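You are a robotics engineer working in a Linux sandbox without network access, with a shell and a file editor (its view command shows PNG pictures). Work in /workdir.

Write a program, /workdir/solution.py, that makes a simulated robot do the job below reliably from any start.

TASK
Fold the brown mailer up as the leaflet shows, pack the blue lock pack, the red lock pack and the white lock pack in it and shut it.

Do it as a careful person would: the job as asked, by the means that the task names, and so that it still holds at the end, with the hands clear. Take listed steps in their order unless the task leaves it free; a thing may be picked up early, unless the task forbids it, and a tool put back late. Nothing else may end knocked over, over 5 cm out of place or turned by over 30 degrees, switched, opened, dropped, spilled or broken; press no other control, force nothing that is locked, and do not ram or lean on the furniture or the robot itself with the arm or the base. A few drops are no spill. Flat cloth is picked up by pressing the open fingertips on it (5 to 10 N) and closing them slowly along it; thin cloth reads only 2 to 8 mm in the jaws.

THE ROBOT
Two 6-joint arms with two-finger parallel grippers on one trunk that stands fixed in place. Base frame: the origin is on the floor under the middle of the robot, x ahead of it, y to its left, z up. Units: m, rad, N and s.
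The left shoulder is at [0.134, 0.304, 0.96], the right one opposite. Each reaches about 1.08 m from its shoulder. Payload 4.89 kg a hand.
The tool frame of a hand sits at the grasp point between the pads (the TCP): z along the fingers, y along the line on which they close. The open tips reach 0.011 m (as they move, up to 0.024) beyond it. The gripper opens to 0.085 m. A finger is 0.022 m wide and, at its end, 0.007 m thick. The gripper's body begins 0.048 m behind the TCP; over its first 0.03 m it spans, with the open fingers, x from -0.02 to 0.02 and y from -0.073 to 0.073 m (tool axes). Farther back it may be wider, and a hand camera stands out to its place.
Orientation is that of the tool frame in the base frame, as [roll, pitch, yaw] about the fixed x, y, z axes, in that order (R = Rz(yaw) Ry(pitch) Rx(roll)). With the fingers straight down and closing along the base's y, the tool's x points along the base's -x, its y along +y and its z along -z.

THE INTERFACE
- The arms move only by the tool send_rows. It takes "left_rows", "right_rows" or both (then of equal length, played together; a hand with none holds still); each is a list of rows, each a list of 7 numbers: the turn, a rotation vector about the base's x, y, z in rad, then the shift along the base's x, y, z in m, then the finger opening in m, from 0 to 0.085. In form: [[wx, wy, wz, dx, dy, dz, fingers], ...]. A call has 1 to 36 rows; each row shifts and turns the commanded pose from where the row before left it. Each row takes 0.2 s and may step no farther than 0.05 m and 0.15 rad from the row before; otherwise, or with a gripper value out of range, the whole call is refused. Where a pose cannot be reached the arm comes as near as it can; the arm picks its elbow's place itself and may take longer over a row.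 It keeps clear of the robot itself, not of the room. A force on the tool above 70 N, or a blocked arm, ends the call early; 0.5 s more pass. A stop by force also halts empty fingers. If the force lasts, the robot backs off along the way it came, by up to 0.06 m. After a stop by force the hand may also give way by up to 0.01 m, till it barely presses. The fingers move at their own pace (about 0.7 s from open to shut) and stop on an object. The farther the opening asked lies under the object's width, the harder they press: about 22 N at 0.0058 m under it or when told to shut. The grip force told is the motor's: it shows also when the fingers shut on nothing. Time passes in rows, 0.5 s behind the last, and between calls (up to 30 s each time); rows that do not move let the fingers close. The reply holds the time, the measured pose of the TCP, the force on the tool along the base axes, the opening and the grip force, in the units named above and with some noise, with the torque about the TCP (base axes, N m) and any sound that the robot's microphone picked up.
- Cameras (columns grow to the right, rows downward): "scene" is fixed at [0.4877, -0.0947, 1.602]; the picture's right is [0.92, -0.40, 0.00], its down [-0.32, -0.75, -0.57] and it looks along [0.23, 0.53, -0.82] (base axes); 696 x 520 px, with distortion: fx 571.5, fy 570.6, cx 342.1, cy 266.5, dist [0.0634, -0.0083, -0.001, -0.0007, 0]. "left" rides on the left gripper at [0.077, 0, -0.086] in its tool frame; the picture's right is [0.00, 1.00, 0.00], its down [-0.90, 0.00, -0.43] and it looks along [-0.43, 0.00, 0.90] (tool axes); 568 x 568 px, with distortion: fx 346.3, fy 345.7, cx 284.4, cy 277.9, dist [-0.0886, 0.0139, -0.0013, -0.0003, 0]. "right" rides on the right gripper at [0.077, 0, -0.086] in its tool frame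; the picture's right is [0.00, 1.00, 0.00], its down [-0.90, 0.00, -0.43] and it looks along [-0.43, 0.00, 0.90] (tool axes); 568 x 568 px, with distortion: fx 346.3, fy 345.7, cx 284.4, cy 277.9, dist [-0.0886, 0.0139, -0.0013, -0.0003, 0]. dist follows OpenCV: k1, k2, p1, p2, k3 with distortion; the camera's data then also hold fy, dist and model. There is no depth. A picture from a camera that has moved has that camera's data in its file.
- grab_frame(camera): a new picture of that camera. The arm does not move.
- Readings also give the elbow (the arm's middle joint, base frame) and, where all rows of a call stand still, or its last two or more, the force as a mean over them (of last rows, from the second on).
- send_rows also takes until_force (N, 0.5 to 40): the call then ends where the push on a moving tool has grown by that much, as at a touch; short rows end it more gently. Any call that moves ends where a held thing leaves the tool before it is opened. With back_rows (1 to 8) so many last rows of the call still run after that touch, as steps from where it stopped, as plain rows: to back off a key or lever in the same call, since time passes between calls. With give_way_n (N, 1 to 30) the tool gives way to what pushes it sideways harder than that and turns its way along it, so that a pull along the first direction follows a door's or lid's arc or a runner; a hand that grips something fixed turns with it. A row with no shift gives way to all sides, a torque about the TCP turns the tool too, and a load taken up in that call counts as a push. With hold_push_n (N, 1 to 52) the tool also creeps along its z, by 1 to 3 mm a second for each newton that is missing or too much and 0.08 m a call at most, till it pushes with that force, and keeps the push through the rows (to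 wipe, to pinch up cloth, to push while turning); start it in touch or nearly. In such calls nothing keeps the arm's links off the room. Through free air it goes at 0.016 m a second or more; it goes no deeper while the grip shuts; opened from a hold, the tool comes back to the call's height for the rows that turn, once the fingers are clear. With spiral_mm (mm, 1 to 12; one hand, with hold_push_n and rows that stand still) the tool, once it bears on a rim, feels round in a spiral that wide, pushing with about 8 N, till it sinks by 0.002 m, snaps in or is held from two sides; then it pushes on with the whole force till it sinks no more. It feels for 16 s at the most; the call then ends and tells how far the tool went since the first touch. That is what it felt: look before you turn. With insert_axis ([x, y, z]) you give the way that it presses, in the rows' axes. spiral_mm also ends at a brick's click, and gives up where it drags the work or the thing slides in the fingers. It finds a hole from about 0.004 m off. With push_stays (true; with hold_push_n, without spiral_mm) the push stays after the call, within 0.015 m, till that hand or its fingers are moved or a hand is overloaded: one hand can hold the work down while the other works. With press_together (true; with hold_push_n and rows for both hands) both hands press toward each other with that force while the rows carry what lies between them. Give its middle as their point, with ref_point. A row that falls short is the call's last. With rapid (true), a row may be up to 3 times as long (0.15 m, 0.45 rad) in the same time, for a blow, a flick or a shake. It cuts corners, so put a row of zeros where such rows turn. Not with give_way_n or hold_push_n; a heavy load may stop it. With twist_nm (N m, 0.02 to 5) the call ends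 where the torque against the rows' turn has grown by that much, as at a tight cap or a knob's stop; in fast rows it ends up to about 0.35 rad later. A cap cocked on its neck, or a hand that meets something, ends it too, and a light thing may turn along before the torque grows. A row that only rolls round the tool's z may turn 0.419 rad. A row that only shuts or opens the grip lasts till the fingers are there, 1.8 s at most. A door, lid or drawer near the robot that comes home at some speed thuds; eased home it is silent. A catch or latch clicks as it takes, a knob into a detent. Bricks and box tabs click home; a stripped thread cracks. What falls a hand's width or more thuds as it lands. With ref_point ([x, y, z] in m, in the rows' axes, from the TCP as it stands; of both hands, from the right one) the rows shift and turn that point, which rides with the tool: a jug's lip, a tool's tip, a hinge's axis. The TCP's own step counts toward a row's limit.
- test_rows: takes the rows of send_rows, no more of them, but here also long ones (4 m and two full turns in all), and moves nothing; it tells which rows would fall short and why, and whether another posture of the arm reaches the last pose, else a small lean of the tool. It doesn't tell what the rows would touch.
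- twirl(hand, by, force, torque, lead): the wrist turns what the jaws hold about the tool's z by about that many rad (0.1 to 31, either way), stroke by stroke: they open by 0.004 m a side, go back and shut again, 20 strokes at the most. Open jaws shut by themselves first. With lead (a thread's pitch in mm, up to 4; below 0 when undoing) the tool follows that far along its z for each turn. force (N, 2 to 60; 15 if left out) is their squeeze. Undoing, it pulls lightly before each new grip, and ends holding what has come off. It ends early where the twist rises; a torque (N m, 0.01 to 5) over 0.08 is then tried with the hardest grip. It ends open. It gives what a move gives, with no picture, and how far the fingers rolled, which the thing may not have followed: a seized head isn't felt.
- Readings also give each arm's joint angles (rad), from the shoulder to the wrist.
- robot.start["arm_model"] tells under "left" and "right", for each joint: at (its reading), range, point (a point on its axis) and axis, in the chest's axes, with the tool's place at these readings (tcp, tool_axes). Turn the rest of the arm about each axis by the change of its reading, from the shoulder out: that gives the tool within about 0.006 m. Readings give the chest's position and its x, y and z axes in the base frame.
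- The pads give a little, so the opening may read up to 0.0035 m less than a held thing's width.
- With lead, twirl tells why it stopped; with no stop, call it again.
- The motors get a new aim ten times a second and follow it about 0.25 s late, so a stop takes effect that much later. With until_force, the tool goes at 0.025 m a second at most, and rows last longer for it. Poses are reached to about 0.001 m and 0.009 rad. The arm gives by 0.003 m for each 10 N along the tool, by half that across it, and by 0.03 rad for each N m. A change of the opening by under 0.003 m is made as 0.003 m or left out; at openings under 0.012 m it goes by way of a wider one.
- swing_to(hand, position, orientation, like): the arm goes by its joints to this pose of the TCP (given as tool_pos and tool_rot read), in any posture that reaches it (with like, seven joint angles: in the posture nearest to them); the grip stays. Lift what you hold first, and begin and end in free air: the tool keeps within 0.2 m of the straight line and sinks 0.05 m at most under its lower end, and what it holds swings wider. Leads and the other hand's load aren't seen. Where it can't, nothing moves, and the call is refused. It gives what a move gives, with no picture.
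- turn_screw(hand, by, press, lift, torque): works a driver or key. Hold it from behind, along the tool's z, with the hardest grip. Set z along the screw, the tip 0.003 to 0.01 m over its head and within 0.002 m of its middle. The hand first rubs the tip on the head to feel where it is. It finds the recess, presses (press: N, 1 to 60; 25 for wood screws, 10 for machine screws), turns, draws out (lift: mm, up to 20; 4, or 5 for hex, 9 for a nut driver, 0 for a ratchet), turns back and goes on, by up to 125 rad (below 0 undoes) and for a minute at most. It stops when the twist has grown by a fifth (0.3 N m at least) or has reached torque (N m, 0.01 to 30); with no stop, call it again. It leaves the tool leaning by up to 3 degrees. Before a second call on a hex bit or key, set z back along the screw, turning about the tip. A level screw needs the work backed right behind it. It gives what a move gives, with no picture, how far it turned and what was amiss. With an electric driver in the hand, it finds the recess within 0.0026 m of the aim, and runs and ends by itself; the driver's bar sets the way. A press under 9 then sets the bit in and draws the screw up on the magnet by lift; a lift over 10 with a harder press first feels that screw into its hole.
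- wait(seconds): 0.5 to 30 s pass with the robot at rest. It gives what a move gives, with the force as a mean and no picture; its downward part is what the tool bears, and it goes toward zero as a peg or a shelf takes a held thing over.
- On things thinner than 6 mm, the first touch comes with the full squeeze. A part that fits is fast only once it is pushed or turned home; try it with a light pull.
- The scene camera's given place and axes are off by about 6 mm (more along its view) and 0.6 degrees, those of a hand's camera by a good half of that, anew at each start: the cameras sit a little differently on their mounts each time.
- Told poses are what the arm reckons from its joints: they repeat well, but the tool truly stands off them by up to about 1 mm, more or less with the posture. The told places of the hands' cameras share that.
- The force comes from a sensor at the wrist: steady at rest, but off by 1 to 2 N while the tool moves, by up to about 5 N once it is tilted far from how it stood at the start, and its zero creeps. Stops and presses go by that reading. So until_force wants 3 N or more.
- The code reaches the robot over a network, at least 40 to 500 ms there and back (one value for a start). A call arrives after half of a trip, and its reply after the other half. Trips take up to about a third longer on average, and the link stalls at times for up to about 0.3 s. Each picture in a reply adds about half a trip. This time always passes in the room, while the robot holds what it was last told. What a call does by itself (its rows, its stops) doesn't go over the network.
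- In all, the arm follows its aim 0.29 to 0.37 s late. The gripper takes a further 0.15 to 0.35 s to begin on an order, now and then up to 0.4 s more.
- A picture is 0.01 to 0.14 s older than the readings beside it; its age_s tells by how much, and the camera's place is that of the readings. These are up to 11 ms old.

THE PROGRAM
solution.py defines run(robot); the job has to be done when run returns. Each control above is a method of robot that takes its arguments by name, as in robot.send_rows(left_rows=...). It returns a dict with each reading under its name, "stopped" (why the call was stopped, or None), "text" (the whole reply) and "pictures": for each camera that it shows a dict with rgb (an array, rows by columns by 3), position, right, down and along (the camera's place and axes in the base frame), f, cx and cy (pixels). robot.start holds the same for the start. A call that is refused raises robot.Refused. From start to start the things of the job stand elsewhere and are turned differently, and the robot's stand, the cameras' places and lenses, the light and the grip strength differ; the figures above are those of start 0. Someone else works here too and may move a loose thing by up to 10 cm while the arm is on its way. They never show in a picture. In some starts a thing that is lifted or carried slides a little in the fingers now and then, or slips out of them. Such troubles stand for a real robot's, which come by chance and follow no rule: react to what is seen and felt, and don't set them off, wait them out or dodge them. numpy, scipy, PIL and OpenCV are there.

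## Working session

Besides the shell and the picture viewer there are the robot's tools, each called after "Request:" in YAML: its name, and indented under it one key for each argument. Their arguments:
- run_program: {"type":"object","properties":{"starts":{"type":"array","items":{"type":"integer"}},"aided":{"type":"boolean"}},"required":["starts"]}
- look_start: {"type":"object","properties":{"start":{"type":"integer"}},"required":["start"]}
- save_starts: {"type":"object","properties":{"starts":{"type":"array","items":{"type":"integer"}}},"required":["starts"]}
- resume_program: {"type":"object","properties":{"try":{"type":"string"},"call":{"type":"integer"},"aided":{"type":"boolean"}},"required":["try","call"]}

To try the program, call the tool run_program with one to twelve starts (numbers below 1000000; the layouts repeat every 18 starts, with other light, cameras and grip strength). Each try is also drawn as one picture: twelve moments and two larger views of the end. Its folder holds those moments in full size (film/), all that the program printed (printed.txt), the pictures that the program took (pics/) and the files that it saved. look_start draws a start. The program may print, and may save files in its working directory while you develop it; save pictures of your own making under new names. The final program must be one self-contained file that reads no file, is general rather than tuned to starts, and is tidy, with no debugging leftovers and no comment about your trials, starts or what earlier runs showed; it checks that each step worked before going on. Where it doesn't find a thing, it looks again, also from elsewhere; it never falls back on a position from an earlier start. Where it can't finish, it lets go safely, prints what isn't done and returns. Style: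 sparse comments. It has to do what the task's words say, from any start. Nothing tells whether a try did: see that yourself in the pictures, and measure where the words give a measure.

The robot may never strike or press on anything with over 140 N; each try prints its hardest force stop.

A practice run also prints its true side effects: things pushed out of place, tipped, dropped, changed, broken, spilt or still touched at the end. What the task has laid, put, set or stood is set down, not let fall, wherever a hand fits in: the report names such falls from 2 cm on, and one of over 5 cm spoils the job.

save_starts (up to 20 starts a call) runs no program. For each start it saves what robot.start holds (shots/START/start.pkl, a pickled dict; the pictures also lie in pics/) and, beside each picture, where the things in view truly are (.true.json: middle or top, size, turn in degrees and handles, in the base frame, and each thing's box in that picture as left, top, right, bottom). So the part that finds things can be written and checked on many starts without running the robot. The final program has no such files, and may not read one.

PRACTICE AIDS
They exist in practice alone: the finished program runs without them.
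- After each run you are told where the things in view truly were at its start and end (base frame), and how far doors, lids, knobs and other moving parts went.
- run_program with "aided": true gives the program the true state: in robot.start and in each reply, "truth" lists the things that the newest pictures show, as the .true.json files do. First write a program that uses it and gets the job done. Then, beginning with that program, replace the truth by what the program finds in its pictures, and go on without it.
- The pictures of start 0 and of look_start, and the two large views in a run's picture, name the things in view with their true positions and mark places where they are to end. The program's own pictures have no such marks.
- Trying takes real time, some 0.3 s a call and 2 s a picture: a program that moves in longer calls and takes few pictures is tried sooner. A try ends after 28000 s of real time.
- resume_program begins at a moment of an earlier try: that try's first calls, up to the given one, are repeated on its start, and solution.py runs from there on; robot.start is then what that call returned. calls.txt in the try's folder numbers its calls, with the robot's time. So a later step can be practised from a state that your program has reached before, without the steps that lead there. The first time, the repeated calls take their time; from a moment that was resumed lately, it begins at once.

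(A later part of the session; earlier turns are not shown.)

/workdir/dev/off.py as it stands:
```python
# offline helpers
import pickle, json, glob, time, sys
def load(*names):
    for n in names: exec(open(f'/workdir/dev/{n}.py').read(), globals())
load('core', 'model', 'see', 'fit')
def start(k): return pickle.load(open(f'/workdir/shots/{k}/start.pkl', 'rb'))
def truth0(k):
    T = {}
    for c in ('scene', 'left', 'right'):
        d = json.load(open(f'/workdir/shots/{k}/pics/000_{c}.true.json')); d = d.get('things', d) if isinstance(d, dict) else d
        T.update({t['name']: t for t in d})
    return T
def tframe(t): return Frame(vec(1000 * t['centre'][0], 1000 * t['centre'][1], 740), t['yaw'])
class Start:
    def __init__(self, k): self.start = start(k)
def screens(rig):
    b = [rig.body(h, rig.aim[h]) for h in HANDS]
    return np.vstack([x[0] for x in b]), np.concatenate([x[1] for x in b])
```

```bash
cd /workdir/dev; cat see.py fit.py recs.py aid.py r_aided.py
```

```text
class View:
    """One picture with its camera."""

    def __init__(self, picture, camera, mount, screens):
        self.picture, self.camera, self.mount = picture, camera, mount
        self.told = np.array([picture[k] for k in ('right', 'down', 'along')], float)
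        self.eye = 1000 * np.array(picture['position'])
        centres, radii = screens
        apart = np.linalg.norm(centres - self.eye, axis=1) > radii + 5
        self.screens = centres[apart] - self.eye, radii[apart]
        self.rgb = np.asarray(picture['rgb'], np.float32)
        self.logs = np.log(cv2.GaussianBlur(self.rgb, (0, 0), 0.8) + 8)
        self.yellow = self.logs[..., 1] - self.logs[..., 2]
        channels = np.dstack([self.logs.mean(2), 3 * self.yellow, 3 * (self.logs[..., 0] - self.logs[..., 1])])
        channels[..., 1:] = cv2.GaussianBlur(channels[..., 1:], (0, 0), 0.8)
        dx, dy = (cv2.Sobel(channels, -1, *order, scale=1 / 8) for order in ((1, 0), (0, 1)))
        self.tensor = cv2.GaussianBlur(np.dstack([dot(dx, dx), dot(dx, dy), dot(dy, dy)]), (0, 0), 0.8)
        self.busy = 0.02 + 0.6 * cv2.GaussianBlur(np.sqrt(self.tensor[..., 0] + self.tensor[..., 2]), (0, 0), 7)
        self.free = np.zeros(self.yellow.shape, np.uint8)
        self.free[4:-4, 4:-4] = 1
        for centre, radius in zip(*self.screens):
            ring = unit(np.cross(centre, [self.told[0] * cos(a) + self.told[1] * sin(a) for a in range(0, 360, 30)]))
            if centre @ self.told[2] > 10:
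                cv2.fillConvexPoly(self.free, cv2.convexHull(self.project(self.eye + centre + 1.05 * radius * ring).astype(np.int32)), 0)

    def project(self, points, mount=None):
        mount = self.mount if mount is None else mount
        p = (points - self.eye) @ self.told.T
        p = p + np.cross(np.radians(mount[3:]), p) + mount[:3]
        z = np.maximum(p[..., 2], 1.0)
        x, y = np.clip(p[..., 0] / z, -1.3, 1.3), np.clip(p[..., 1] / z, -1.3, 1.3)
        k1, k2, p1, p2, k3 = self.picture['dist']
        r2 = x * x + y * y
        k = 1 + r2 * (k1 + r2 * (k2 + r2 * k3))
        return np.stack([self.picture['f'] * (x * k + 2 * p1 * x * y + p2 * (r2 + 2 * x * x)) + self.picture['cx'],
                         self.picture['fy'] * (y * k + p1 * (r2 + 2 * y * y) + 2 * p2 * x * y) + self.picture['cy']], -1)

    def clear(self, uv):
        """Which pixels lie in the picture and show no part of the robot."""
        at = np.clip(uv, 0, np.array(self.free.shape[::-1]) - 1).astype(int)
        return self.free[at[..., 1], at[..., 0]] > 0

    def contrast(self, uv, way, steps, raw=False):
        """How strongly the picture changes along a way, at steps from each pixel; unless raw, against the clutter around it."""
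        xx, xy, yy = np.moveaxis(self.sample(self.tensor, uv[:, None] + steps[:, None] * way[:, None]), -1, 0)
        x, y = way[:, :1], way[:, 1:]
        return np.sqrt(np.maximum(xx * x * x + 2 * xy * x * y + yy * y * y, 1e-6)) / (1 if raw else self.sample(self.busy, uv[:, None]))

    def sample(self, image, uv):
        uv = uv.astype(np.float32)
        return cv2.remap(image, uv[..., 0], uv[..., 1], cv2.INTER_LINEAR, borderMode=cv2.BORDER_REPLICATE)


class Chart:
    """A square of the bench plane seen from above: where it is bare bench and where card."""

    def __init__(self, views, frame, half, cell):
        self.frame, self.cell = frame, cell
        self.n = int(half / cell)
        x, y = np.meshgrid(*[cell * np.arange(-self.n, self.n + 1.0)] * 2)
        self.points = frame.at(np.stack([x, y, 0 * x], -1))
        self.layers = []
        for view in views:
            uv = view.project(self.points)
            seen = view.clear(uv)
            yellow, logs = view.sample(view.yellow, uv), view.sample(view.logs, uv)
            bare = (yellow > 0.52) & (logs[..., 1] > 3.8)
            card = (yellow > 0.12) & ~bare & (np.abs(logs[..., 0] - logs[..., 1] - 0.15) < 0.2) & (logs[..., 1] > 3.6)
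            self.layers.append((view, seen, seen & bare, seen & card))

    def cells(self, points):
        return self.frame.local(points)[..., :2] / self.cell + self.n

    def bare(self):
        """Cells that most of the views over them show as bare bench."""
        return 2 * sum(layer[2].astype(int) for layer in self.layers) > sum(layer[1].astype(int) for layer in self.layers)

    def seen(self):
        return np.any([layer[1] for layer in self.layers], 0)


def spot_mailer(views, middle, half, angles, yaws):
    """The pose near the middle at which the mailer's outline best parts card from bare bench, and how well."""
    cell, n = 4.0, 75
    chart, best = Chart(views, Frame(middle, 0), half + n * cell, cell), (-1.0, None)
    shapes = [np.array([(x, y, BOARD) for x, y in PANELS[name][3]]) @ R.T + t for name, (R, t) in folded(angles).items()]
    for yaw in yaws:
        total = 0
        for view, _, bare, card in chart.layers:
            shadow = np.zeros((2 * n + 1, 2 * n + 1), np.uint8)
            for shape in shapes:
                p = Frame(middle, yaw).at(shape)
                p = view.eye + (p - view.eye) * ((view.eye[2] - middle[2]) / np.maximum(view.eye[2] - p[:, 2:], 50))
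                cv2.fillPoly(shadow, [np.round((p - middle)[:, :2] / cell + n).astype(np.int32)], 1)
            ring = cv2.dilate(shadow, np.ones((9, 9))) - shadow
            rim = shadow - cv2.erode(shadow, np.ones((9, 9)))
            inside = (shadow / shadow.sum() + rim / rim.sum()).astype(np.float32) / 2
            total = total + cv2.matchTemplate(bare.astype(np.float32), (ring / ring.sum() - 1.5 * inside).astype(np.float32), cv2.TM_CCORR) \
                + cv2.matchTemplate(card.astype(np.float32), inside, cv2.TM_CCORR) * 0.6
        _, score, _, at = cv2.minMaxLoc(total / (1.6 * len(views)))
        if score > best[0]:
            best = score, Frame(middle + cell * vec(at[0] + n - chart.n, at[1] + n - chart.n, 0), yaw)
    return best


def bench_edge(views, near, robot):
    """The frame on the bench's front edge, abreast of a point, with y into the bench."""
    chart = Chart(views, Frame(near, 0), 480, 2.0)
    bare = cv2.morphologyEx(chart.bare().astype(np.uint8), cv2.MORPH_OPEN, np.ones((3, 3)))
    inner = cv2.erode(chart.seen().astype(np.uint8), np.ones((7, 7))) > 0
    border = chart.points[(bare > cv2.erode(bare, np.ones((3, 3)))) & inner] - near
    solid = chart.points[cv2.erode(bare, np.ones((5, 5))) > 0][::20] - near
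    if len(border) < 100 or len(solid) < 50:
        return None
    best = 0, 0.0, 0.0
    for a in bearing(near - robot) + np.arange(-88, 88, 0.5):
        depth, front = border @ heading(a), np.percentile(solid @ heading(a), 0.5)
        for offset in front - np.arange(0, 16, 2):
            best = max(best, (np.count_nonzero(np.abs(depth - offset) < 2.5), a, offset))
    count, a, offset = best
    if count < 70:
        return None
    edge = Frame(near + offset * heading(a), a - 90)
    for width in (4, 2.5, 2.5):
        p = edge.local(border + near)
        p = p[np.abs(p[:, 1]) < width]
        slope, shift = np.polyfit(p[:, 0], p[:, 1], 1)
        edge = edge.sub(0, shift, math.degrees(slope))
    return edge.sub(0, -1)


NAMES_OF = list(PANELS)
CREASES = NAMES_OF[1:]


def blank_map():
    """The flat blank on a grid of half millimetres: the number of the panel there, else -1."""
    grid = np.full((960, 960), -1, np.int16)
    for i, (_, _, _, outline) in enumerate(PANELS.values()):
        cv2.fillPoly(grid, [np.round(2 * np.array(outline) + 480).astype(np.int32)], i)
    return grid


BLANK = blank_map()


def panel_at(p):
    cell = np.clip(2 * p[..., :2] + 480.5, 0, 959).astype(int)
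    return BLANK[cell[..., 1], cell[..., 0]]


def lineage(name):
    return [] if name is None else [name] + lineage(PANELS[name][0])


def blank_edges(spacing=5):
    """Points on the cuts and creases of the flat blank: place, outward way, panel and, at a crease, the panel beyond it."""
    rows = []
    for i, (name, (parent, _, _, outline)) in enumerate(PANELS.items()):
        corners = np.array([(x, y, BOARD / 2) for x, y in outline])
        for a, b in zip(corners, np.roll(corners, -1, 0)):
            out = np.cross(b - a, UP) / norm(b - a)
            out *= np.sign(out @ (a - corners.mean(0))) if name != 'front' else np.sign(cv2.contourArea(np.float32(outline), True))
            n = round(norm(b - a) / spacing)
            for p in a + np.outer((np.arange(n) + 0.5) / max(n, 1), b - a):
                j = panel_at(p + 1.2 * out)
                if j < 0 or NAMES_OF[j] != parent:
                    rows.append((p, out, i, j if j >= 0 and PANELS[NAMES_OF[j]][0] == name else -1))
    return [np.array(column) for column in zip(*rows)]


EDGE, EDGE_OUT, EDGE_PANEL, EDGE_CHILD = blank_edges()
FACES = [p[np.all([panel_at(p + 4 * heading(a)) == i for a in (0, 90, 180, 270)], 0)] for i, p in enumerate(SURFACE.values())]
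FACE, FACE_PANEL = np.vstack(FACES), np.repeat(np.arange(len(FACES)), [len(p) for p in FACES])
MOVED_BY = {crease: np.array([crease in lineage(name) for name in PANELS]) for crease in CREASES}


class Shape:
    """The mailer in one pose with its creases at given angles."""

    def __init__(self, M, angles):
        self.M, self.angles = M, angles
        R, t = map(np.array, zip(*folded(angles).values()))
        self.R, self.t = M.R @ R, M.at(t)

    def place(self, points, panels):
        return dot(self.R[panels], points[:, None]) + self.t[panels]

    def hidden(self, eye, points, *own):
        """Which points lie behind a panel other than their own."""
        start = dot(self.R.transpose(0, 2, 1), (eye - self.t)[:, None])[:, None]
        way = (points - eye) @ self.R
        share = (BOARD / 2 - start[..., 2]) / np.where(np.abs(way[..., 2]) < 1e-6, 1e-6, way[..., 2])
        number = np.arange(len(self.R))[:, None]
        hit = (share > 0) & (share < 0.993) & (panel_at(start + share[..., None] * way) == number)
        return np.all([hit] + [number != panels for panels in own], 0).any(0)

    def outline(self, view):
        """The edges that a view should show: their places, their pixels and the way across them, their panels, and which are cuts."""
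        points, R, child = self.place(EDGE, EDGE_PANEL), self.R[EDGE_PANEL], self.R[EDGE_CHILD]
        out, onward, normal = dot(R, EDGE_OUT[:, None]), dot(child, EDGE_OUT[:, None]), R[..., 2]
        ray, along, cut = unit(points - view.eye), np.cross(normal, out), EDGE_CHILD < 0
        across = unit(np.cross(along, ray))
        across *= np.where(dot(across, out) < 0, -1, 1)[:, None]
        corner = unit(normal + child[..., 2])
        crease = np.where(dot(across, onward)[:, None] < 0, across, -1.2 * corner * np.sign(dot(corner, ray))[:, None])
        shown = (cut | (dot(out, onward) < 0.8)) & (np.abs(dot(along, ray)) < 0.95) & ~self.hidden(view.eye, points, EDGE_PANEL, EDGE_CHILD)
        points = points + BOARD / 2 * np.where(cut[:, None], normal * np.sign(dot(across, normal))[:, None], crease)
        uv, ahead, beside = view.project(np.stack([points, points + along, points + across]))
        way = unit((ahead - uv) @ np.array([[0, 1], [-1, 0]]))
        way *= np.sign(dot(way, beside - uv))[:, None]
        shown &= view.clear(uv)
        return points[shown], uv[shown], way[shown], EDGE_PANEL[shown], cut[shown]

    def score(self, views):
        """Evidence for this shape: edges where it has them, and no bare bench where it has card."""
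        total = 0.0
        for view in views:
            _, uv, way, _, cut = self.outline(view)
            if len(uv):
                total += np.clip(np.log(view.contrast(uv, way, vec(-1.5, 0, 1.5)).max(1)), -0.7, 1.0) @ np.where(cut, 1.0, 0.4)
            uv = view.project(self.place(FACE, FACE_PANEL))
            total -= 2.5 * np.count_nonzero(view.clear(uv) & (view.sample(view.yellow, uv[None])[0] > 0.6))
        return total

    def swing(self, crease, points, panels):
        """How the points move for each degree of a crease."""
        i, (_, hinge, out, _) = NAMES_OF.index(crease), PANELS[crease]
        axis, pivot = self.R[i] @ vec(out[1], -out[0], 0), self.R[i] @ vec(*hinge, BOARD / 2) + self.t[i]
        return np.radians(np.cross(axis, points - pivot)) * MOVED_BY[crease][panels, None]


def settle(shape, views, free, radii, calibrate=False):
    """Draws the shape's outline on to the nearest edges in the views; in calibrating, also the bench height and the mounts."""
    first, cameras = shape, sorted({view.camera for view in views}) if calibrate else []
    mounts = [next(view.mount for view in views if view.camera == camera) for camera in cameras]
    stiff = np.concatenate([[1e-3, 1e-3, 1e-3, 1e-3 if calibrate else 1e6], [0.01] * len(free)] + [[1, 1, 1, 80, 80, 80]] * len(cameras))
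    for radius in radii:
        rows, misses, weights = [], [], []
        for view in views:
            points, uv, way, panels, cut = shape.outline(view)
            if not len(uv):
                continue
            steps = np.linspace(-radius, radius, 2 * min(radius, 8) + 5 + 2 * max(0, radius - 8) // 2)
            profile = np.log(view.contrast(uv, way, steps, raw=True))
            peak = (profile[:, 1:-1] >= profile[:, :-2]) & (profile[:, 1:-1] > profile[:, 2:])
            best = np.argmax(profile[:, 1:-1] - 1.2 * (steps[1:-1] / radius) ** 2 - 9 * ~peak, 1)
            a, b, c = (profile[np.arange(len(uv)), best + k] for k in (0, 1, 2))
            misses.append(steps[best + 1] + np.clip((c - a) / np.maximum(4 * b - 2 * a - 2 * c, 1e-6), -0.5, 0.5) * (steps[1] - steps[0]))
            weights.append(np.clip(np.exp(b) / 0.25, 0, 1) * peak.any(1) * (b > np.log(0.04)) * np.where(cut, 1.0, 0.4))
            moves = [ALONG_X, heading(90), np.radians(np.cross(UP, points - shape.M.o)), UP] + [shape.swing(crease, points, panels) for crease in free]
            shifted = [view.project(points + move) for move in moves]
            shifted += [view.project(points, view.mount + step) if camera == view.camera else uv for camera in cameras for step in np.eye(6)]
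            rows.append(dot(np.array(shifted) - uv, way).T)
        if not rows:
            return shape, 0.0
        J, miss, weight = np.vstack(rows), np.concatenate(misses), np.concatenate(weights)
        drift = np.concatenate([np.zeros(4), [shape.angles.get(c, 0) - first.angles.get(c, 0) for c in free]] + mounts)
        change = np.zeros(J.shape[1])
        for scale in (radius / 2, radius / 3, radius / 4, radius / 4):
            w = weight / (1 + ((miss - J @ change) / max(scale, 0.7)) ** 2)
            change = np.linalg.solve(J.T * w @ J + np.diag(stiff), J.T * w @ miss - stiff * drift)
        for i, mount in enumerate(mounts):
            mount += change[4 + len(free) + 6 * i:][:6]
        angles = {**shape.angles, **{crease: shape.angles.get(crease, 0) + d for crease, d in zip(free, change[4:])}}
        shape = Shape(Frame(shape.M.o + change[[0, 1, 3]], shape.M.yaw + change[2]), angles)
    return shape, float(np.mean((np.abs(miss - J @ change) < 1.5) & (weight > 0)))
# recorded looks
exec(open('/workdir/dev/off.py').read()); load('poses', 'job')
_src = open('/workdir/dev/aid.py').read(); _p = print; exec(_src[:_src.index('class Logged')]); print = _p
class FakeRig(Rig):
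    def __init__(self, base): self.base = base
def rec_views(r, mounts=None):
    rig, out = FakeRig(r['base']), []
    for cam, pic, raw, truth in r['views']:
        b = [rig.body(h, fancy(raw[h])) for h in HANDS]
        v = View(pic, cam, (mounts or {}).get(cam, np.zeros(6)), (np.vstack([x[0] for x in b]), np.concatenate([x[1] for x in b]))); v.truth = truth; v.hands = {h: fancy(raw[h]) for h in HANDS}; out.append(v)
    return out
def recs(run): return sorted(glob.glob(f'/workdir/runs/{run}/rec*.pkl'))
def rec(f): return pickle.load(open(f, 'rb'))
def rec_truth(r):
    T = {}
    for v in r['views']: T.update(v[3])
    return (tframe(T['brown mailer']) if 'brown mailer' in T else None), {k: T[v]['now'] for k, v in NAMES.items() if v in T}, T
def draw(view, shape, half=190, zoom=2):
    c = view.project(shape.M.at(0, 45, 25)).astype(int); x, y = np.clip(c - half, 0, np.array(view.rgb.shape[1::-1]) - 2 * half)
    im = cv2.resize(view.picture['rgb'][y:y + 2 * half, x:x + 2 * half, ::-1], None, fx=zoom, fy=zoom, interpolation=cv2.INTER_CUBIC)
    im = (255 * (im / 255.) ** .75).astype(np.uint8); f = cv2.resize(view.free[y:y + 2 * half, x:x + 2 * half], im.shape[1::-1]); im[f == 0] //= 2
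    _, uv, way, _, cut = shape.outline(view)
    for p, k in zip((uv - (x, y) + .5) * zoom - .5, cut): cv2.circle(im, tuple(np.round(p * 16).astype(int)), 20, (0, 0, 255) if k else (255, 255, 0), -1, cv2.LINE_AA, 4)
    return im
RUNS = [d.split('/')[-1] for d in sorted(glob.glob('/workdir/runs/03[568]_*'))]
def calibrated(run):
    r = rec(f'/workdir/runs/{run}/rec002.pkl'); mounts = {c: np.zeros(6) for c in ('left', 'right', 'scene')}
    V = rec_views(r, mounts); M = rec_truth(r)[0]
    S, q = settle(Shape(M, {}), V, [], (14, 8, 5, 3, 2, 2), True)
    return S, q, mounts, M, V


# ---- development harness (never part of the final program) ----
import pickle, base64, traceback, builtins
def print(*a, **k):
    with open('log.txt', 'a') as f: builtins.print(*a, file=f)
NAMES = {'front': 'front wall', 'back': 'back wall', 'lid': 'lid', 'tuck': 'tuck flap'}
for _s, _n in ((-1, 'left '), (1, 'right ')):
    NAMES.update({(k, _s): _n + v for k, v in {'front ear': 'front ear', 'back ear': 'back ear', 'wing': 'lid wing', 'outer': 'outer wall', 'top': 'wall top', 'inner': 'inner wall'}.items()})
def short(k): return k[:2] if isinstance(k, str) else 'LR'[k[1] > 0] + ''.join(w[0] for w in k[0].split())
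def show(a): return ' '.join(f'{short(k)}={a[k]:.0f}' for k in NAMES if k in a and abs(a[k]) > 2)
def tframe(t): return Frame(vec(1000 * t['centre'][0], 1000 * t['centre'][1], 740), t['yaw'])
def tpack(t, z=740): return Pack(vec(1000 * t['centre'][0], 1000 * t['centre'][1], z), t['yaw'], 22 if 60 < t['tilt'] < 120 else 34)
class Spy:
    def __init__(self, robot, calls=0):
        self.robot, self.start, self.Refused, self.calls, self.truth, self.fresh = robot, robot.start, robot.Refused, calls, {}, {}
        self.take(robot.start)
    def loud(self): return False
    def take(self, rep):
        tr = rep.get('truth')
        if isinstance(tr, dict): tr = tr.get('things', tr)
        self.newest = {t['name'].replace('brown mailer ', ''): t for t in tr or []}
        self.truth.update(self.newest); self.fresh.update(self.newest)
    def __getattr__(self, name):
        def call(**k):
            rep = getattr(self.robot, name)(**k); self.calls += 1
            if name == 'grab_frame': self.take(rep)
            else:
                odd = [l for l in rep['text'].split('\n') if l.startswith('heard')]
                odd += [l[:170] for l in rep['text'].split('\n') if 'out of reach' in l]
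                if odd or rep['stopped'] and ('left the tool' not in rep['stopped'] or self.loud()): print(f"   [{self.calls}]", (rep['stopped'] or '').replace('stopped in ', '').replace('the force on the tool changed by as much as was asked', 'touch')[:50], *odd)
            return rep
        return call
def plain(v):
    if isinstance(v, Pack): return ('K', v.o.tolist(), v.yaw, v.width)
    if isinstance(v, (list, set)): return list(v)
    if isinstance(v, Frame): return ('F', v.o.tolist(), v.yaw)
    if isinstance(v, Pose): return ('P', v.tip.tolist(), v.R.tolist(), v.gap)
    if isinstance(v, np.ndarray): return ('A', np.round(v, 3).tolist())
    if isinstance(v, dict): return {k: plain(x) for k, x in v.items()}
    return v
def fancy(v):
    if isinstance(v, tuple) and v and v[0] == 'K': return Pack(*v[1:])
    if isinstance(v, tuple) and v and v[0] == 'F': return Frame(v[1], v[2])
    if isinstance(v, tuple) and v and v[0] == 'P': return Pose(v[1], np.array(v[2]), v[3])
    if isinstance(v, tuple) and v and v[0] == 'A': return np.array(v[1])
    if isinstance(v, dict): return {k: fancy(x) for k, x in v.items()}
    return v
class Logged(Job):
    count, label = 0, ''
    def __init__(self, robot):
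        Job.__init__(self, robot); robot.loud = lambda: self.rig.carrying
    def snap(self, camera):
        v = Job.snap(self, camera); v.truth = self.robot.newest
        v.raw = {h: plain(self.rig.measured(h)) for h in HANDS}
        return v
    def state(self):
        d = {k: v for k, v in vars(self).items() if k not in ('rig', 'robot') and not callable(v)}
        d['aim'], d['bench'], d['calls'] = self.rig.aim, self.rig.bench, self.robot.calls
        return plain(d)
    def restore(self, d):
        d = fancy(d); self.rig.aim, self.rig.bench, self.robot.calls = d.pop('aim'), d.pop('bench'), d.pop('calls')
        vars(self).update(d); self.tries = Counter(d.get('tries', {})); self.locked = set(self.locked); self.near = d.get('near', d.get('near_side')); self.packs = {c: P if isinstance(P, Pack) else Pack(P.o, P.yaw) for c, P in self.packs.items()}; self.expect({})
    def record(self, kind, views, **more):
        self.count += 1
        pickle.dump(dict(kind=kind, label=self.label, state=self.state(), truth=dict(self.robot.fresh), base=self.rig.base, **more,
                         views=[(v.camera, v.picture, v.raw, v.truth) for v in views]), open(f'rec{self.count:03d}.pkl', 'wb'))
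    def true_state(self):
        T = self.robot.fresh
        return (tframe(T['brown mailer']) if 'brown mailer' in T else None), {k: T[v]['now'] for k, v in NAMES.items() if v in T}
    def keep(self):
        pickle.dump(self.state(), open(f'state{self.robot.calls:04d}.pkl', 'wb'))
def tagged(cls, name):
    f = getattr(cls, name)
    def g(self, *a):
        label = self.label = name + ''.join(f' {x}' for x in a if isinstance(x, (int, str)))
        try: return f(self, *a)
        finally: self.label = label
    setattr(cls, name, g)
for _n in 'drag carry fold_wall fold_ears roll_side lock_side fold_wing fold_tuck shut pack move_aside'.split(): tagged(Logged, _n)
class Aided(Logged):
    def first_sight(self): self.record('first', [self.snap('scene')]); return tframe(self.robot.truth['brown mailer'])
    def calibrate(self, views):
        self.record('calibrate', views); self.M = tframe(self.robot.truth['brown mailer'])
    def follow(self, views):
        self.robot.fresh = {}
        for v in views: self.robot.fresh.update(v.truth)
        views = views + [self.snap('scene')]
        if min(self.angles.get(('inner', s), 0) for s in (-1, 1)) > 60 or self.label.startswith('fold_wall'):
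            h = HAND[self.near]; self.park(OTHER[h]); views.append(self.view_from(h, self.M.at(0, 70, 110 if self.angles['lid'] < 45 else 40), 230, self.M.yaw - 90, 12))
        self.record('follow', views)
        M, a = self.true_state()
        if M is None: print('   no truth for the mailer'); M = self.M; self.robot.fresh['brown mailer'] = {'tilt': '?'}
        d = self.M.local(M.o)
        print(f"[{self.robot.calls} t={self.rig.last['time']:.0f} r{self.count}] {self.label}: B{np.round(self.B.local(M.o)[:2])} {wrap(M.yaw - self.B.yaw):.0f} off({d[0]:.0f},{d[1]:.0f},{wrap(M.yaw - self.M.yaw):.0f}) tilt={self.robot.fresh['brown mailer']['tilt']}", show({k: v for k, v in a.items() if abs(v - self.shown.get(k, 0)) > 1.5}))
        self.shown = {**self.shown, **{k: v for k, v in a.items() if abs(v - self.shown.get(k, 0)) > 1.5}}
        for c in COLOURS:
            t = self.robot.fresh.get(c + ' lock pack')
            if t and c in self.packs and (norm((tframe(t).o - self.packs[c].o)[:2]) > 2 or abs(sin(t['yaw'] - self.packs[c].yaw)) > .05):
                print('   pack', c, np.round(self.packs[c].local(1000 * np.array(t['centre']))), round(wrap(t['yaw'] - self.packs[c].yaw)), t['tilt']); self.packs[c] = tpack(t, self.packs[c].o[2])
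        self.packed = [c for c in self.packed if abs(M.local(self.packs[c].o)[0]) < 80 and abs(M.local(self.packs[c].o)[1]) < 40]
        self.expect(a, M); self.keep()
    shown = {}
    def confirm(self):
        views = [self.snap(h) for h in HANDS]; self.record('confirm', views)
        T = {**views[0].truth, **views[1].truth}
        if 'brown mailer' in T and norm(tframe(T['brown mailer']).o - self.M.o) > 5: print('   MAILER MOVED', np.round(self.M.local(tframe(T['brown mailer']).o)), self.robot.calls)
    def slide_in_fingers(self, c, h):
        v = self.snap(h); self.record('held', [v], colour=c); t = v.truth.get(c + ' lock pack'); p = self.rig.measured(h, 34)
        if t: print('   held', np.round((1000 * np.array(t['centre']) - p.tip) @ self.M.R, 1), t['tilt'], 'lean', round(tool_angles(p.R)[2]))
        return 0
    def find_packs(self, views):
        self.record('packs', views); self.packs = {c: tpack(self.robot.truth[c + ' lock pack']) for c in COLOURS}
    def check_pack(self, c, view):
        self.record('pack', [view], colour=c)
        T = {**self.snap('scene').truth, **view.truth}
        if c + ' lock pack' in T:
            P = tpack(T[c + ' lock pack'])
            if norm(P.o - self.packs[c].o) > 3: print('   pack moved', c, np.round(P.o - self.packs[c].o), self.robot.calls)
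            self.packs[c] = P
    def choose_places(self, chart):
        Job.choose_places(self, chart); edge = self.B
        print('edge', round(edge.o @ edge.R[:, 1], 1), round(edge.yaw, 2), [round(F.o @ edge.R[:, 0]) for F in (edge, self.S, self.F[-1], self.F[1], self.G)], round(wrap(self.G.yaw - edge.yaw)), self.lid_side, self.near)
def peek(job, tag, h, *cams):
    job.robot.fresh = {}
    for c in cams or (h, 'scene'): job.snap(c)
    M, a = job.true_state(); rig = job.rig
    print(' ', tag, show({k: v for k, v in a.items() if k in WATCH}), 'M', np.round(job.M.local(M.o)[:2]) if M else None, round(wrap(M.yaw - job.M.yaw)) if M else '', 'F', np.round(rig.force(h) @ job.M.R, 1), 'err', np.round((rig.measured(h, rig.aim[h].gap).tip - rig.aim[h].tip) @ job.M.R, 1), f'gap {rig.gap(h):.1f}')
WATCH = ('lid', 'tuck', 'back', ('wing', 1), ('wing', -1))
def resumed(robot, cls=None):
    job = (cls or Aided)(Spy(robot)); job.restore(STATE); return job
def watched(job, every=1):
    go = job.rig.go
    def g(h, *poses, **o):
        n = len(poses)
        for i in range(0, n, max(5, n // 3) if n > 6 else n):
            go(h, *poses[i:i + (max(5, n // 3) if n > 6 else n)], **{**o, 'rest': max(2, o.get('rest', 0))})
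            if o.get('step', 45) <= 20 or n > 3 and o.get('swing') != 8.5: peek(job, f'{h[0]}{n}', h)
    job.rig.go = g
    return go
def run(robot):
    job = Aided(Spy(robot))
    try: job.survey(); job.work(); builtins.print('DONE')
    except Trouble as t: builtins.print('FAILED', t, job.label, job.robot.calls)
```

```bash
cd /workdir/dev; cat poses.py; sed -n 1,300p job.py
```

```text
def outward(s):
    return 90 - 90 * s


def behind(M, R, crease, out, angle, radius, clear=0.0, up=UP):
    """The shut fingertips against the outer face of a flap that stands at this angle."""
    along, normal = out * cos(angle) + up * sin(angle), out * sin(angle) - up * cos(angle)
    stand = BOARD / 2 + clear + 7 * abs(normal @ R[:, 1]) + 11 * abs(normal @ R[:, 0])
    return M.pose(crease + radius * along + stand * normal, R, 0)


def wall_pose(M, s, w, angle, radius, x):
    """Behind the back (w = 1) or front (w = -1) wall of a blank whose side s overhangs the bench."""
    R = turn(UP, -s * 20 * (w > 0)) @ tool(outward(s), 90 * w, 45)
    return behind(M, R, vec(s * x, w * WALL_Y, 1.5), vec(0, w, 0), angle, radius)


def ear_pose(M, s, w, wall, angle, clear=0.0, radius=32):
    z = np.interp(angle, [0, 70], [11, 16])
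    crease = vec(s * EAR_X, w * (WALL_Y + (z + 4) * cos(wall) / sin(wall)), z)
    R = turn(UP, -s * 22 * (w > 0)) @ tool(-90, outward(s), 48)
    return behind(M, R, crease, s * ALONG_X, angle, radius, clear, vec(0, -w, 0))


def lid_push(M, s, wall, lid, clear=0.0):
    """Behind a wing that is still flat."""
    crease, along, inner = lid_axes(wall, lid)
    return behind(M, turn(UP, -s * 10) @ tool(-90, outward(s), 48), crease + s * 99 * ALONG_X, vec(0, 1, 0), wall + lid, 56, clear)


def side_pose(M, s, angle, y):
    crease = vec(s * SIDE_X, np.interp(angle, [45, 80], [y, 0]), 1.5)
    return behind(M, tool(-90, outward(s), 45), crease, s * ALONG_X, angle, np.interp(angle, [20, 60], [82, 76]))


def side_fork(M, s, lean, gap, x, z):
    """The open hand astride a side wall, given by the inner edge of its outer fingertip."""
    return M.pose(vec(s * (x - gap / 2 * cos(lean)), 0, z + gap / 2 * sin(lean)), tool(-90, outward(s), lean), gap)


def lid_axes(wall, lid):
    """The lid's crease, the way the lid leaves it, and the way its inner face looks."""
    a = wall + lid
    return vec(0, WALL_Y + 47 * cos(wall), 1.5 + 47 * sin(wall)), vec(0, cos(a), sin(a)), vec(0, -sin(a), cos(a))


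def wing_fork(M, s, wall, lid, angle, yaw, gap, radius=29, clear=0.0):
    """The hand from the side, turned by yaw to the front, with its rear fingertip on a wing's outer face."""
    crease, along, inner = lid_axes(wall, lid)

    def way(a):
        return s * ALONG_X * cos(a) + inner * sin(a)

    x, z = way(yaw) * sin(18) - along * cos(18), -way(yaw) * cos(18) - along * sin(18)
    stand = BOARD / 2 + clear + 3.5 * abs(cos(angle - yaw)) + 3.4 * abs(sin(angle - yaw))
    rear = crease + s * WING_X * ALONG_X + 45 * along + radius * way(angle) + stand * way(angle - 90)
    return M.pose(rear + (gap / 2 + 3.5) * way(yaw + 90), np.column_stack([x, np.cross(z, x), z]), gap)


def tuck_grip(M, s, wall, lid, angle, gap):
    """Holding the tuck flap over its corner."""
    crease, along, inner = lid_axes(wall, lid)
    flap = along * cos(angle) + inner * sin(angle)
    x, z = flap * cos(50) - s * ALONG_X * sin(50), -flap * sin(50) - s * ALONG_X * cos(50)
    return M.pose(crease + (TUCK_Y - LID_Y) * along + 21 * flap + s * 42 * ALONG_X, np.column_stack([x, np.cross(z, x), z]), gap)


def lid_fork(M, s, lid, tuck, gap=None, slant=None):
    """The open hand astride the tuck flap's crease: the rear fingertip on the lid, the front one on the flap."""
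    crease, along, inner = lid_axes(90, lid)
    rear = vec(-27.5, -1.5)
    span = 21 * vec(cos(tuck), sin(tuck)) + 1.5 * vec(sin(tuck), -cos(tuck)) - rear
    gap, slant = gap or norm(span), bearing(span) if slant is None else slant
    u, n = rear + gap / 2 * vec(cos(slant), sin(slant))
    tip = crease - s * 8 * ALONG_X + (TUCK_Y - LID_Y + u) * along + n * inner
    return M.pose(tip, turn(ALONG_X, lid + slant - 90) @ tool(outward(s)), gap)


def wall_hold(M, s, w):
    if w > 0:
        return M.pose(vec(-s * 22, -24, BOARD), tool(-90, -90, 35), 70)
    return M.pose(vec(-s * 18, 11, BOARD), tool(-90, 90, 9), 60)


def wall_top(M, s):
    return M.pose(vec(s * 84, 3, 49), tool(-90), 0)


def rim_hold(M, s):
    return M.pose(vec(s * 93, 0, 43), tool(outward(s), outward(s), 25), 66)


def base_hold(M, s, lean):
    return M.pose(vec(s * 22, 12, BOARD), tool(-90, -90, lean), 36)


def pack_grip(P, lean, gap, crosswise=False, height=14):
    """Astride a pack that lies along y, with the camera and the lean towards -y or, crosswise, towards -x."""
    P = P.sub(0, 0, -90 * crosswise)
    return P.pose(vec(0, 6 * sin(lean), height), tool(-90, -90, lean), gap)


def wall_reach(S, s):
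    """The farthest poses of a stage, with the side of the hand that takes them."""
    yield s, (wall_pose(S, s, 1, -10, 160, 59).back(70), *(wall_pose(S, s, 1, *key) for key in ((-10, 160, 59), (98, 135, 10), (101, 35, -10))))
    yield -s, (wall_pose(S, s, -1, -30, 42, 59).back(70), wall_pose(S, s, -1, 158, 35, 59))
    for w in (-1, 1):
        yield -s * w, (wall_hold(S, s, w), wall_hold(S, s, w).moved(90 * UP))


def side_reach(F, side):
    for s in (side,) if side else (-1, 1):
        for pose in (side_pose(F, s, -20, -36), side_fork(F, s, 45, 40, 126, 44), ear_pose(F, s, 1, 90, -20), ear_pose(F, s, -1, 90, -20)):
            yield s, (pose, pose.back(60))
        yield -s, (base_hold(F, -s, 12), base_hold(F, -s, 12).moved(90 * UP))
        yield s, (wall_top(F, s), wall_top(F, s).moved(50 * UP))
        if s > 0:
            yield s, (lid_push(F, s, 81, -24, 14).back(60), lid_push(F, s, 81, -24, 14))


def shut_reach(G, s):
    yield s, (lid_fork(G, s, -38, 0, 72, 100).back(55), lid_fork(G, s, 72, 108))
    yield -s, (rim_hold(G, -s), rim_hold(G, -s).moved(50 * UP))


def lid_reach(G, near):
    for s in (-1, 1):
        yield s, (wing_fork(G, s, 88, -30, 32, 32, 52, 14, 31), wing_fork(G, s, 88, -30, 160, 32, 30), wing_fork(G, s, 88, -30, 80, 32, 30).back(70))
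        yield s, (base_hold(G, s, 27), base_hold(G, s, 27).moved(90 * UP))
    yield near, (tuck_grip(G, near, 88, -24, 0, 7).back(60), tuck_grip(G, near, 88, -38, 55, 7), tuck_grip(G, near, 88, -52, 112, 7))
    yield from shut_reach(G, near)


class Job:
    """M is the mailer's frame: x along the creases of its front and back walls, y towards its lid. B lies on the bench's edge."""

    def __init__(self, robot):
        self.rig, self.robot = Rig(robot), robot
        self.rig.bench = BENCH_GUESS
        self.mounts = {c: np.zeros(6) for c in HANDS + ('scene',)}
        self.M, self.B, self.angles, self.packs, self.packed, self.locked = None, None, {}, {}, [], set()
        self.tries = Counter()

    # Looking

    def snap(self, camera):
        balls = [self.rig.body(h, self.rig.measured(h)) for h in HANDS]
        screens = np.vstack([b[0] for b in balls]), np.concatenate([b[1] for b in balls])
        return View(self.robot.grab_frame(camera=camera)['pictures'][camera], camera, self.mounts[camera], screens)

    def gaze(self, h, target, distance, azimuth, tilt, roll=0):
        """A pose from which the hand's camera sees the target; it gives way towards the arm till it is in reach."""
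        home = self.rig.home(h, target)
        for t in np.linspace(0, 1, 9):
            a = azimuth + wrap(home - azimuth) * t
            for lean in np.arange(tilt, max(tilt, 25 + 45 * t) + 1, 6):
                ray = -heading(a) * sin(lean) - UP * cos(lean)
                R = turn(ray, roll) @ tool(a, a, lean - 11)
                pose = Pose(target - distance * ray - R @ vec(77, 0, -97), R, OPEN)
                if self.rig.ease(h, pose) > 0.15:
                    return pose
        raise Trouble(f'the {h} hand cannot look there')

    def view_from(self, h, *where):
        self.rig.travel(h, self.gaze(h, *where))
        return self.snap(h)

    def park(self, h):
        self.rig.travel(h, Pose(self.rig.base[h] + vec(330, -240 * SIDE[h], 130), tool(180 - 35 * SIDE[h]), OPEN))

    def look(self):
        """Finds the mailer and the angles of its creases anew, with both hands."""
        target, distance = self.M.at(0, 45, 25), 390 if self.angles.get('front', 0) < 45 else 330
        order = sorted(HANDS, key=lambda h: norm(self.rig.aim[h].tip - target))
        for h in order:
            self.rig.travel(h, self.gaze(h, target, distance, self.B.yaw - 90 + 52 * SIDE[h], 40))
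        self.follow([self.snap(h) for h in HANDS])

    def expect(self, angles, M=None):
        self.angles.update(angles)
        self.M = M or self.M
        packs = [P.at(0, y, P.height) for P in self.packs.values() for y in (-20, 0, 20)]
        self.rig.keep_off = np.vstack([surface(self.M, self.angles)] + packs)

    def survey(self):
        """Finds the blank, the bench's edge and the packs, and learns how the hand cameras sit."""
        rig, views = self.rig, []
        for h in HANDS:
            self.park(h)
        self.M = self.first_sight()
        for h in HANDS:
            target = self.M.at(0, 50)
            for distance, side, tilt, roll in ((400, -55, 28, -25), (340, 0, 38, 80), (400, 55, 28, 25), (430, 0, 8, 0)):
                views.append(self.view_from(h, target, distance, rig.home(h, target) + side, tilt, roll))
            self.park(h)
        self.calibrate(views)
        edge = bench_edge(views, self.M.o, vec(0, 0, rig.bench))
        if edge is None:
            raise Trouble("the bench's edge was not found")
        for h in HANDS:
            target = edge.at(SIDE[h] * 270, 170)
            views.append(self.view_from(h, target, 430, rig.home(h, target), 8))
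            self.park(h)
        self.B = bench_edge([v for v in views if edge.local(v.eye)[1] > -10] or views, self.M.o, vec(0, 0, rig.bench)) or edge
        self.find_packs(views)
        chart = Chart(views, self.B, 560, 4.0)
        room = cv2.distanceTransform(chart.bare().astype(np.uint8), cv2.DIST_L2, 5) * chart.cell
        self.spots = chart.points[::3, ::3][room[::3, ::3] > 48]
        self.choose_places(chart)
        self.expect({})

    def reach(self, stage, frame, s):
        return min(self.rig.ease(HAND[side], *poses) for side, poses in stage(frame, s))

    def choose_places(self, chart):
        """Picks by the arms' reach where the mailer lies for its walls (S), its sides (F) and its lid (G)."""
        B, shifts, flat = self.B, range(-120, 121, 10), surface(Frame(vec(0, 0, 0), 0), {})[::4]
        clutter = chart.points[cv2.morphologyEx((chart.seen() & ~chart.bare()).astype(np.uint8), cv2.MORPH_OPEN, np.ones((4, 4))) > 0][::3]
        loose = np.vstack([surface(self.M, {})] + [P.at(0, y) for P in self.packs.values() for y in (-25, 0, 25)])
        clutter = np.vstack([clutter[(B.local(clutter)[:, 1] > 20) & (cdist(clutter, loose).min(1) > 45)], B.at(0, 1000)])

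        def pick(options, stage, outline):
            def score(option):
                frame, s, cost = option
                cramped = max(0, 45 - cdist(frame.at(outline), clutter).min())
                return min(self.reach(stage, frame, s), 0.3) - cost - abs(B.local(frame.o)[0]) / 2000 - cramped / 100
            return max(options, key=score)[:2]

        self.S, self.lid_side = pick([(B.sub(x, 35, -90 * s), s, 0) for x in shifts for s in (-1, 1)], wall_reach, flat)
        F = pick([(B.sub(x, 11), 0, 0) for x in shifts], side_reach, flat)[0]
        self.F = {s: pick([(F, s, -0.12)] + [(B.sub(x, 11), s, 0) for x in shifts], side_reach, flat)[0] for s in (-1, 1)}
        self.G, self.near = pick([(B.sub(x, max(62, 4 + 90 * sin(abs(a)) + 48 * cos(a)), a), s, abs(a) / 500)
                                  for x in shifts[::2] for a in range(-20, 21, 5) for s in (-1, 1)], lid_reach, flat[np.abs(flat[:, 0]) < 130])

    # Touching

    def press(self, h, pose, force):
        """Comes straight down on the card at pose and pushes with about that force."""
        rig = self.rig
        pose = pose.moved(11 * abs(pose.R[2, 0]) * UP)
        rig.travel(h, pose.moved((75 if pose.tip[2] < rig.bench + 25 else 40) * UP))
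        rig.go(h, pose.moved(6 * UP), step=10, until_force=6)
        rig.move(h, rest=4)
        zero, depth = rig.force(h)[2], force / 2.8
        for _ in range(4):
            rig.go(h, pose.moved(-depth * UP), step=5, rest=3)
            felt = rig.force(h)[2] - zero
            if abs(felt - force) < 0.15 * force:
                break
            depth += np.clip((force - felt) / max(1.5, felt / depth), -5, 6)
        if felt < 0.5 * force:
            raise Trouble(f'the {h} hand found nothing to press on')
        self.confirm()

    def lift(self, h, height=90):
        self.rig.move(h, self.rig.aim[h].moved(20 * UP), step=10)
        self.rig.move(h, self.rig.aim[h].moved((height - 20) * UP))

    def approach(self, h, pose, distance=70, hold=None):
        """Comes in along the fingers, and no farther if they meet something. Before that the other hand takes its hold."""
        self.rig.travel(h, pose.back(distance))
        if hold:
            self.press(OTHER[h], *hold)
        self.rig.go(h, pose, step=10, until_force=8)

    def withdraw(self):
        """Takes both hands out of the work, setting down first what they carry."""
        rig = self.rig
        for h in sorted(HANDS, key=lambda h: rig.aim[h].R[2, 2], reverse=True):
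            aim = rig.aim[h]
            if rig.carrying == h and rig.gap(h) > aim.gap + 2:
                rig.move(h, aim.moved((rig.bench + 6 - aim.tip[2]) * UP), step=8, until_force=4)
            if rig.last[h + '_grasp_force'] > 5 and rig.gap(h) > 1.5:
                rig.move(h, rig.aim[h].opened(min(OPEN, rig.gap(h) + 14)), rest=4)
            if aim.tip[2] < rig.bench + 170:
                away = UP if aim.R[2, 2] < -0.8 else -aim.R[:, 2]
                rig.move(h, rig.aim[h].moved(25 * away), step=10)
                rig.move(h, rig.aim[h].moved(85 * away), step=20)
        rig.carrying = None

    def edge_at(self, point, way):
        """How far the bench's edge lies from a point of the mailer, going one way in the mailer's frame."""
        return -self.B.local(self.M.at(point))[1] / (self.M.R @ way @ self.B.R[:, 1])

    # Moving the mailer

    def bring(self, goal, there):
        for _ in range(8):
            if there():
                return
            (self.carry if self.angles.get('front', 0) > 60 else self.drag)(goal)
            self.look()
        raise Trouble('the mailer could not be brought into place')

    def near_to(self, goal, distance, angle):
        return norm(self.M.o - goal.o) < distance and abs(wrap(self.M.yaw - goal.yaw)) < angle

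    def bring_to_edge(self, s, x):
        """Moves the tray till its front overhangs the bench as far as a finger needs, out to x on side s."""
        self.bring(self.F[s], lambda: self.near_to(self.F[s], 24, 5) and all(3 < self.edge_at(vec(a, 0, 0), vec(0, -1, 0)) < 18 for a in (0, s * x)))

    def bring_onto_bench(self, stage):
        def there():
            corners = self.B.local(self.M.at([(x, -WALL_Y, 0) for x in (-SIDE_X, SIDE_X)]))
            return corners[:, 1].min() > -8 and self.reach(stage, self.M, self.near) > min(0.05, self.reach(stage, self.G, self.near) - 0.1) \
                and abs(wrap(self.M.yaw - self.G.yaw)) < 25
        self.bring(self.G, there)

    def drag(self, goal):
        """Slides the flat blank with the open fingertips on one of its side walls; it lags behind their turn."""
        rig, lag = self.rig, np.clip(0.2 * wrap(goal.yaw - self.M.yaw), -12, 12)
        frames, plans = self.M.towards(goal.sub(0, 0, lag), pivot=40), []
        y, gap = (0, 72) if self.angles.get('back', 0) < 30 else (-16, 46)
        for h, s, camera in itertools.product(HANDS, (-1, 1), (0, 180)):
            way = []
            for F in frames:
                pose = F.pose(vec(s * 112, y, BOARD), tool(camera), gap)
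                if self.B.local(pose.tip)[1] < 58 or abs(wrap(F.yaw - self.M.yaw)) > 80 or rig.ease(h, *way[-1:], pose, pose.moved(75 * UP)) < 0.1:
                    break
                way.append(pose)
            plans.append((len(way), rig.ease(h, *way), h, way))
        n, _, h, way = max(plans, key=lambda p: p[:2])
        if n < 3:
            raise Trouble('the blank cannot be reached')
        self.park(OTHER[h])
        self.press(h, way[0], 12)
        depth = rig.aim[h].tip - way[0].tip
        rig.go(h, *[p.moved(depth) for p in way[1:]], step=12.1, rest=3)
        self.expect({}, frames[n - 1].sub(0, 0, -lag * n / len(frames)))
        self.lift(h)

    def carry(self, goal):
        """Carries the tray by its front wall; with packs in it, it slides."""
        rig, wall, frames = self.rig, self.angles['front'], self.M.towards(goal)
        x, up, lift = (22, 27, 1) if self.packed else (0, 17, 7)
        tip = vec(x, -WALL_Y - up * cos(wall), 1.5 + up * sin(wall))
        plans = [(h, [F.pose(tip, tool(camera, -90, 90 - wall), 0) for F in frames]) for h in HANDS for camera in (0, 180)]
        h, way = max(plans, key=lambda p: rig.ease(p[0], p[1][0].back(60), *p[1], p[1][-1].back(90)))
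        self.park(OTHER[h])
        self.approach(h, way[0].opened(30), 60)
        rig.go(h, way[0], rest=4)
        if 1 < rig.gap(h) < 7:
            rig.carrying = h
            stopped = rig.move(h, *[p.moved(lift * UP) for p in way], way[-1], step=15, rest=2)
            rig.carrying = None
            at = min(range(len(way)), key=lambda i: norm(way[i].tip - rig.aim[h].tip))
            self.expect({}, frames[at] if stopped else goal)
        rig.move(h, rig.aim[h].opened(30), rest=4)
        rig.go(h, rig.aim[h].back(90))

    # Folding. A crease springs back to about three fifths of its widest bend, so each is bent to `top` and held.

    def fold_wall(self, w, top):
        rig, s = self.rig, self.lid_side
        h, name, end = HAND[s * w], *(('back', 223) if w > 0 else ('front', -92.5))

        def inset(y):
            return self.edge_at(vec(0, y, 0), s * ALONG_X)

        self.bring(self.S, lambda: self.near_to(self.S, 25, 6) and all(27 < inset(y) < 45 - 3 * w for y in (0, end)))
        M, start = self.M, self.angles.get(name, 0)
        x = min(69 - 3 * w, inset(end) + 26)
        if w > 0:
            keys = np.array([(0, 160, x), (30, 152, x), (70, 148, 50), (98, 135, 10), (101, 35, -10), (top, 35, -10)])
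        else:
            keys = np.array([(5, 35, x), (55, 35, x), (105, 35, 59), (top, 35, 59)])
        keys = [a + (b - a) * t for a, b in zip(keys, keys[1:]) for t in np.arange(7) / 6]
        flap = start + min(0, self.angles.get('lid', 0)) * (w > 0)
        keys = [key for key in keys if key[0] >= min(flap - 12, 70)]
        under = Pose(M.at(s * x, end - 3 * w, -34 - w), wall_pose(M, s, w, 0, 0, 0).R, 0)
        self.park(OTHER[h])
        self.approach(h, under if flap < 15 else wall_pose(M, s, w, keys[0][0] - 8, *keys[0][1:]), 80, (wall_hold(M, s, w), 32 - 4 * w))
        way = [wall_pose(M, s, w, *key) for key in keys]
        rig.go(h, *way, step=15, rest=3)
        for _ in range(4):
            short = way[-1].tip - rig.measured(h, 0).tip
            if norm(short) < 1 or norm(rig.aim[h].tip - way[-1].tip) > 15:
                break
            rig.go(h, rig.aim[h].moved(short * min(1.2, 6 / norm(short))), step=3, rest=3)
        rig.wait(12)
        rig.go(h, *[wall_pose(M, s, w, a, np.interp(a, [80, top], [28, 35]), keys[-1][2]) for a in arc(top, 75, 15)], step=10)
        ear = -33 if w > 0 else -15
        self.expect({name: 88, (name + ' ear', -1): ear, (name + ' ear', 1): ear, **({'lid': -22} if w > 0 else {})})
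        rig.go(h, rig.aim[h].moved(M.R @ vec(s * 40, 120, 0)) if w > 0 else rig.aim[h].back(70))
        self.lift(OTHER[h])

    def fold_ears(self, s, top):
        rig, h = self.rig, HAND[s]
        self.bring_to_edge(s, 110)
        self.park(h)
        self.press(OTHER[h], base_hold(self.M, -s, 12), 26)
        for w, name in ((1, 'back'), (-1, 'front')):
            ear, wall = (name + ' ear', s), self.angles[name]
            if self.angles[ear] > EAR_IN:
                continue
            start = max(0, self.angles[ear] - 10)
            self.approach(h, ear_pose(self.M, s, w, wall, start, 8 + 42 * sin(max(0, -self.angles[ear])), 27), 60)
            rig.go(h, *[ear_pose(self.M, s, w, wall, a) for a in arc(start - 1, top, 12)], step=10, rest=3)
            rig.wait(4)
            rig.go(h, *[ear_pose(self.M, s, w, wall, a) for a in arc(top, 85, 20)], ear_pose(self.M, s, w, wall, 80, 6), step=12)
            self.expect({ear: 93, name: min(wall, 83)})
            rig.go(h, rig.aim[h].back(70))
        self.lift(OTHER[h])

    def square_back(self, s):
        """Pushes the back wall upright by its lid; leaning out, it would hold its ears too high for the sides to lock."""
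        rig, h, wall, lid = self.rig, HAND[s], self.angles['back'], self.angles['lid']
        self.park(OTHER[h])
        self.approach(h, lid_push(self.M, s, wall, lid, 14), 60, (base_hold(self.M, -s, 18), 22))
        rig.go(h, lid_push(self.M, s, wall, lid), lid_push(self.M, s, 91, min(lid, -18) + 14), step=5, rest=5)
        rig.go(h, lid_push(self.M, s, 88, lid, 12), step=8)
        self.expect({'back': 89})
        rig.go(h, rig.aim[h].back(70))
        self.lift(OTHER[h])

    def roll_side(self, s):
        """Raises a side, curls it over the ears and squeezes its inner wall home."""
        rig, h = self.rig, HAND[s]
        self.bring_to_edge(s, 180)
        self.locked.discard(s)
        M, start, rig.clicks = self.M, self.angles.get(('outer', s), 0), 0
        curl = self.angles.get(('top', s), 0) + self.angles.get(('inner', s), 0)
        curled = curl > 45
        y = max(-42, -self.edge_at(vec(s * 190, 0, 0), vec(0, -1, 0)) - 25)
        if curled:
            ready = side_fork(M, s, 45, 40, 100 + 47 * cos(start), min(44, 47 * sin(start) + 4))
        else:
            ready = M.pose(vec(s * 183, y, -33), tool(-90, outward(s), 45), 0) if start < 20 else side_pose(M, s, start - 12, y)
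        self.park(OTHER[h])
        self.approach(h, ready, 80, (base_hold(M, -s, 12), 26))
        if not curled:
```

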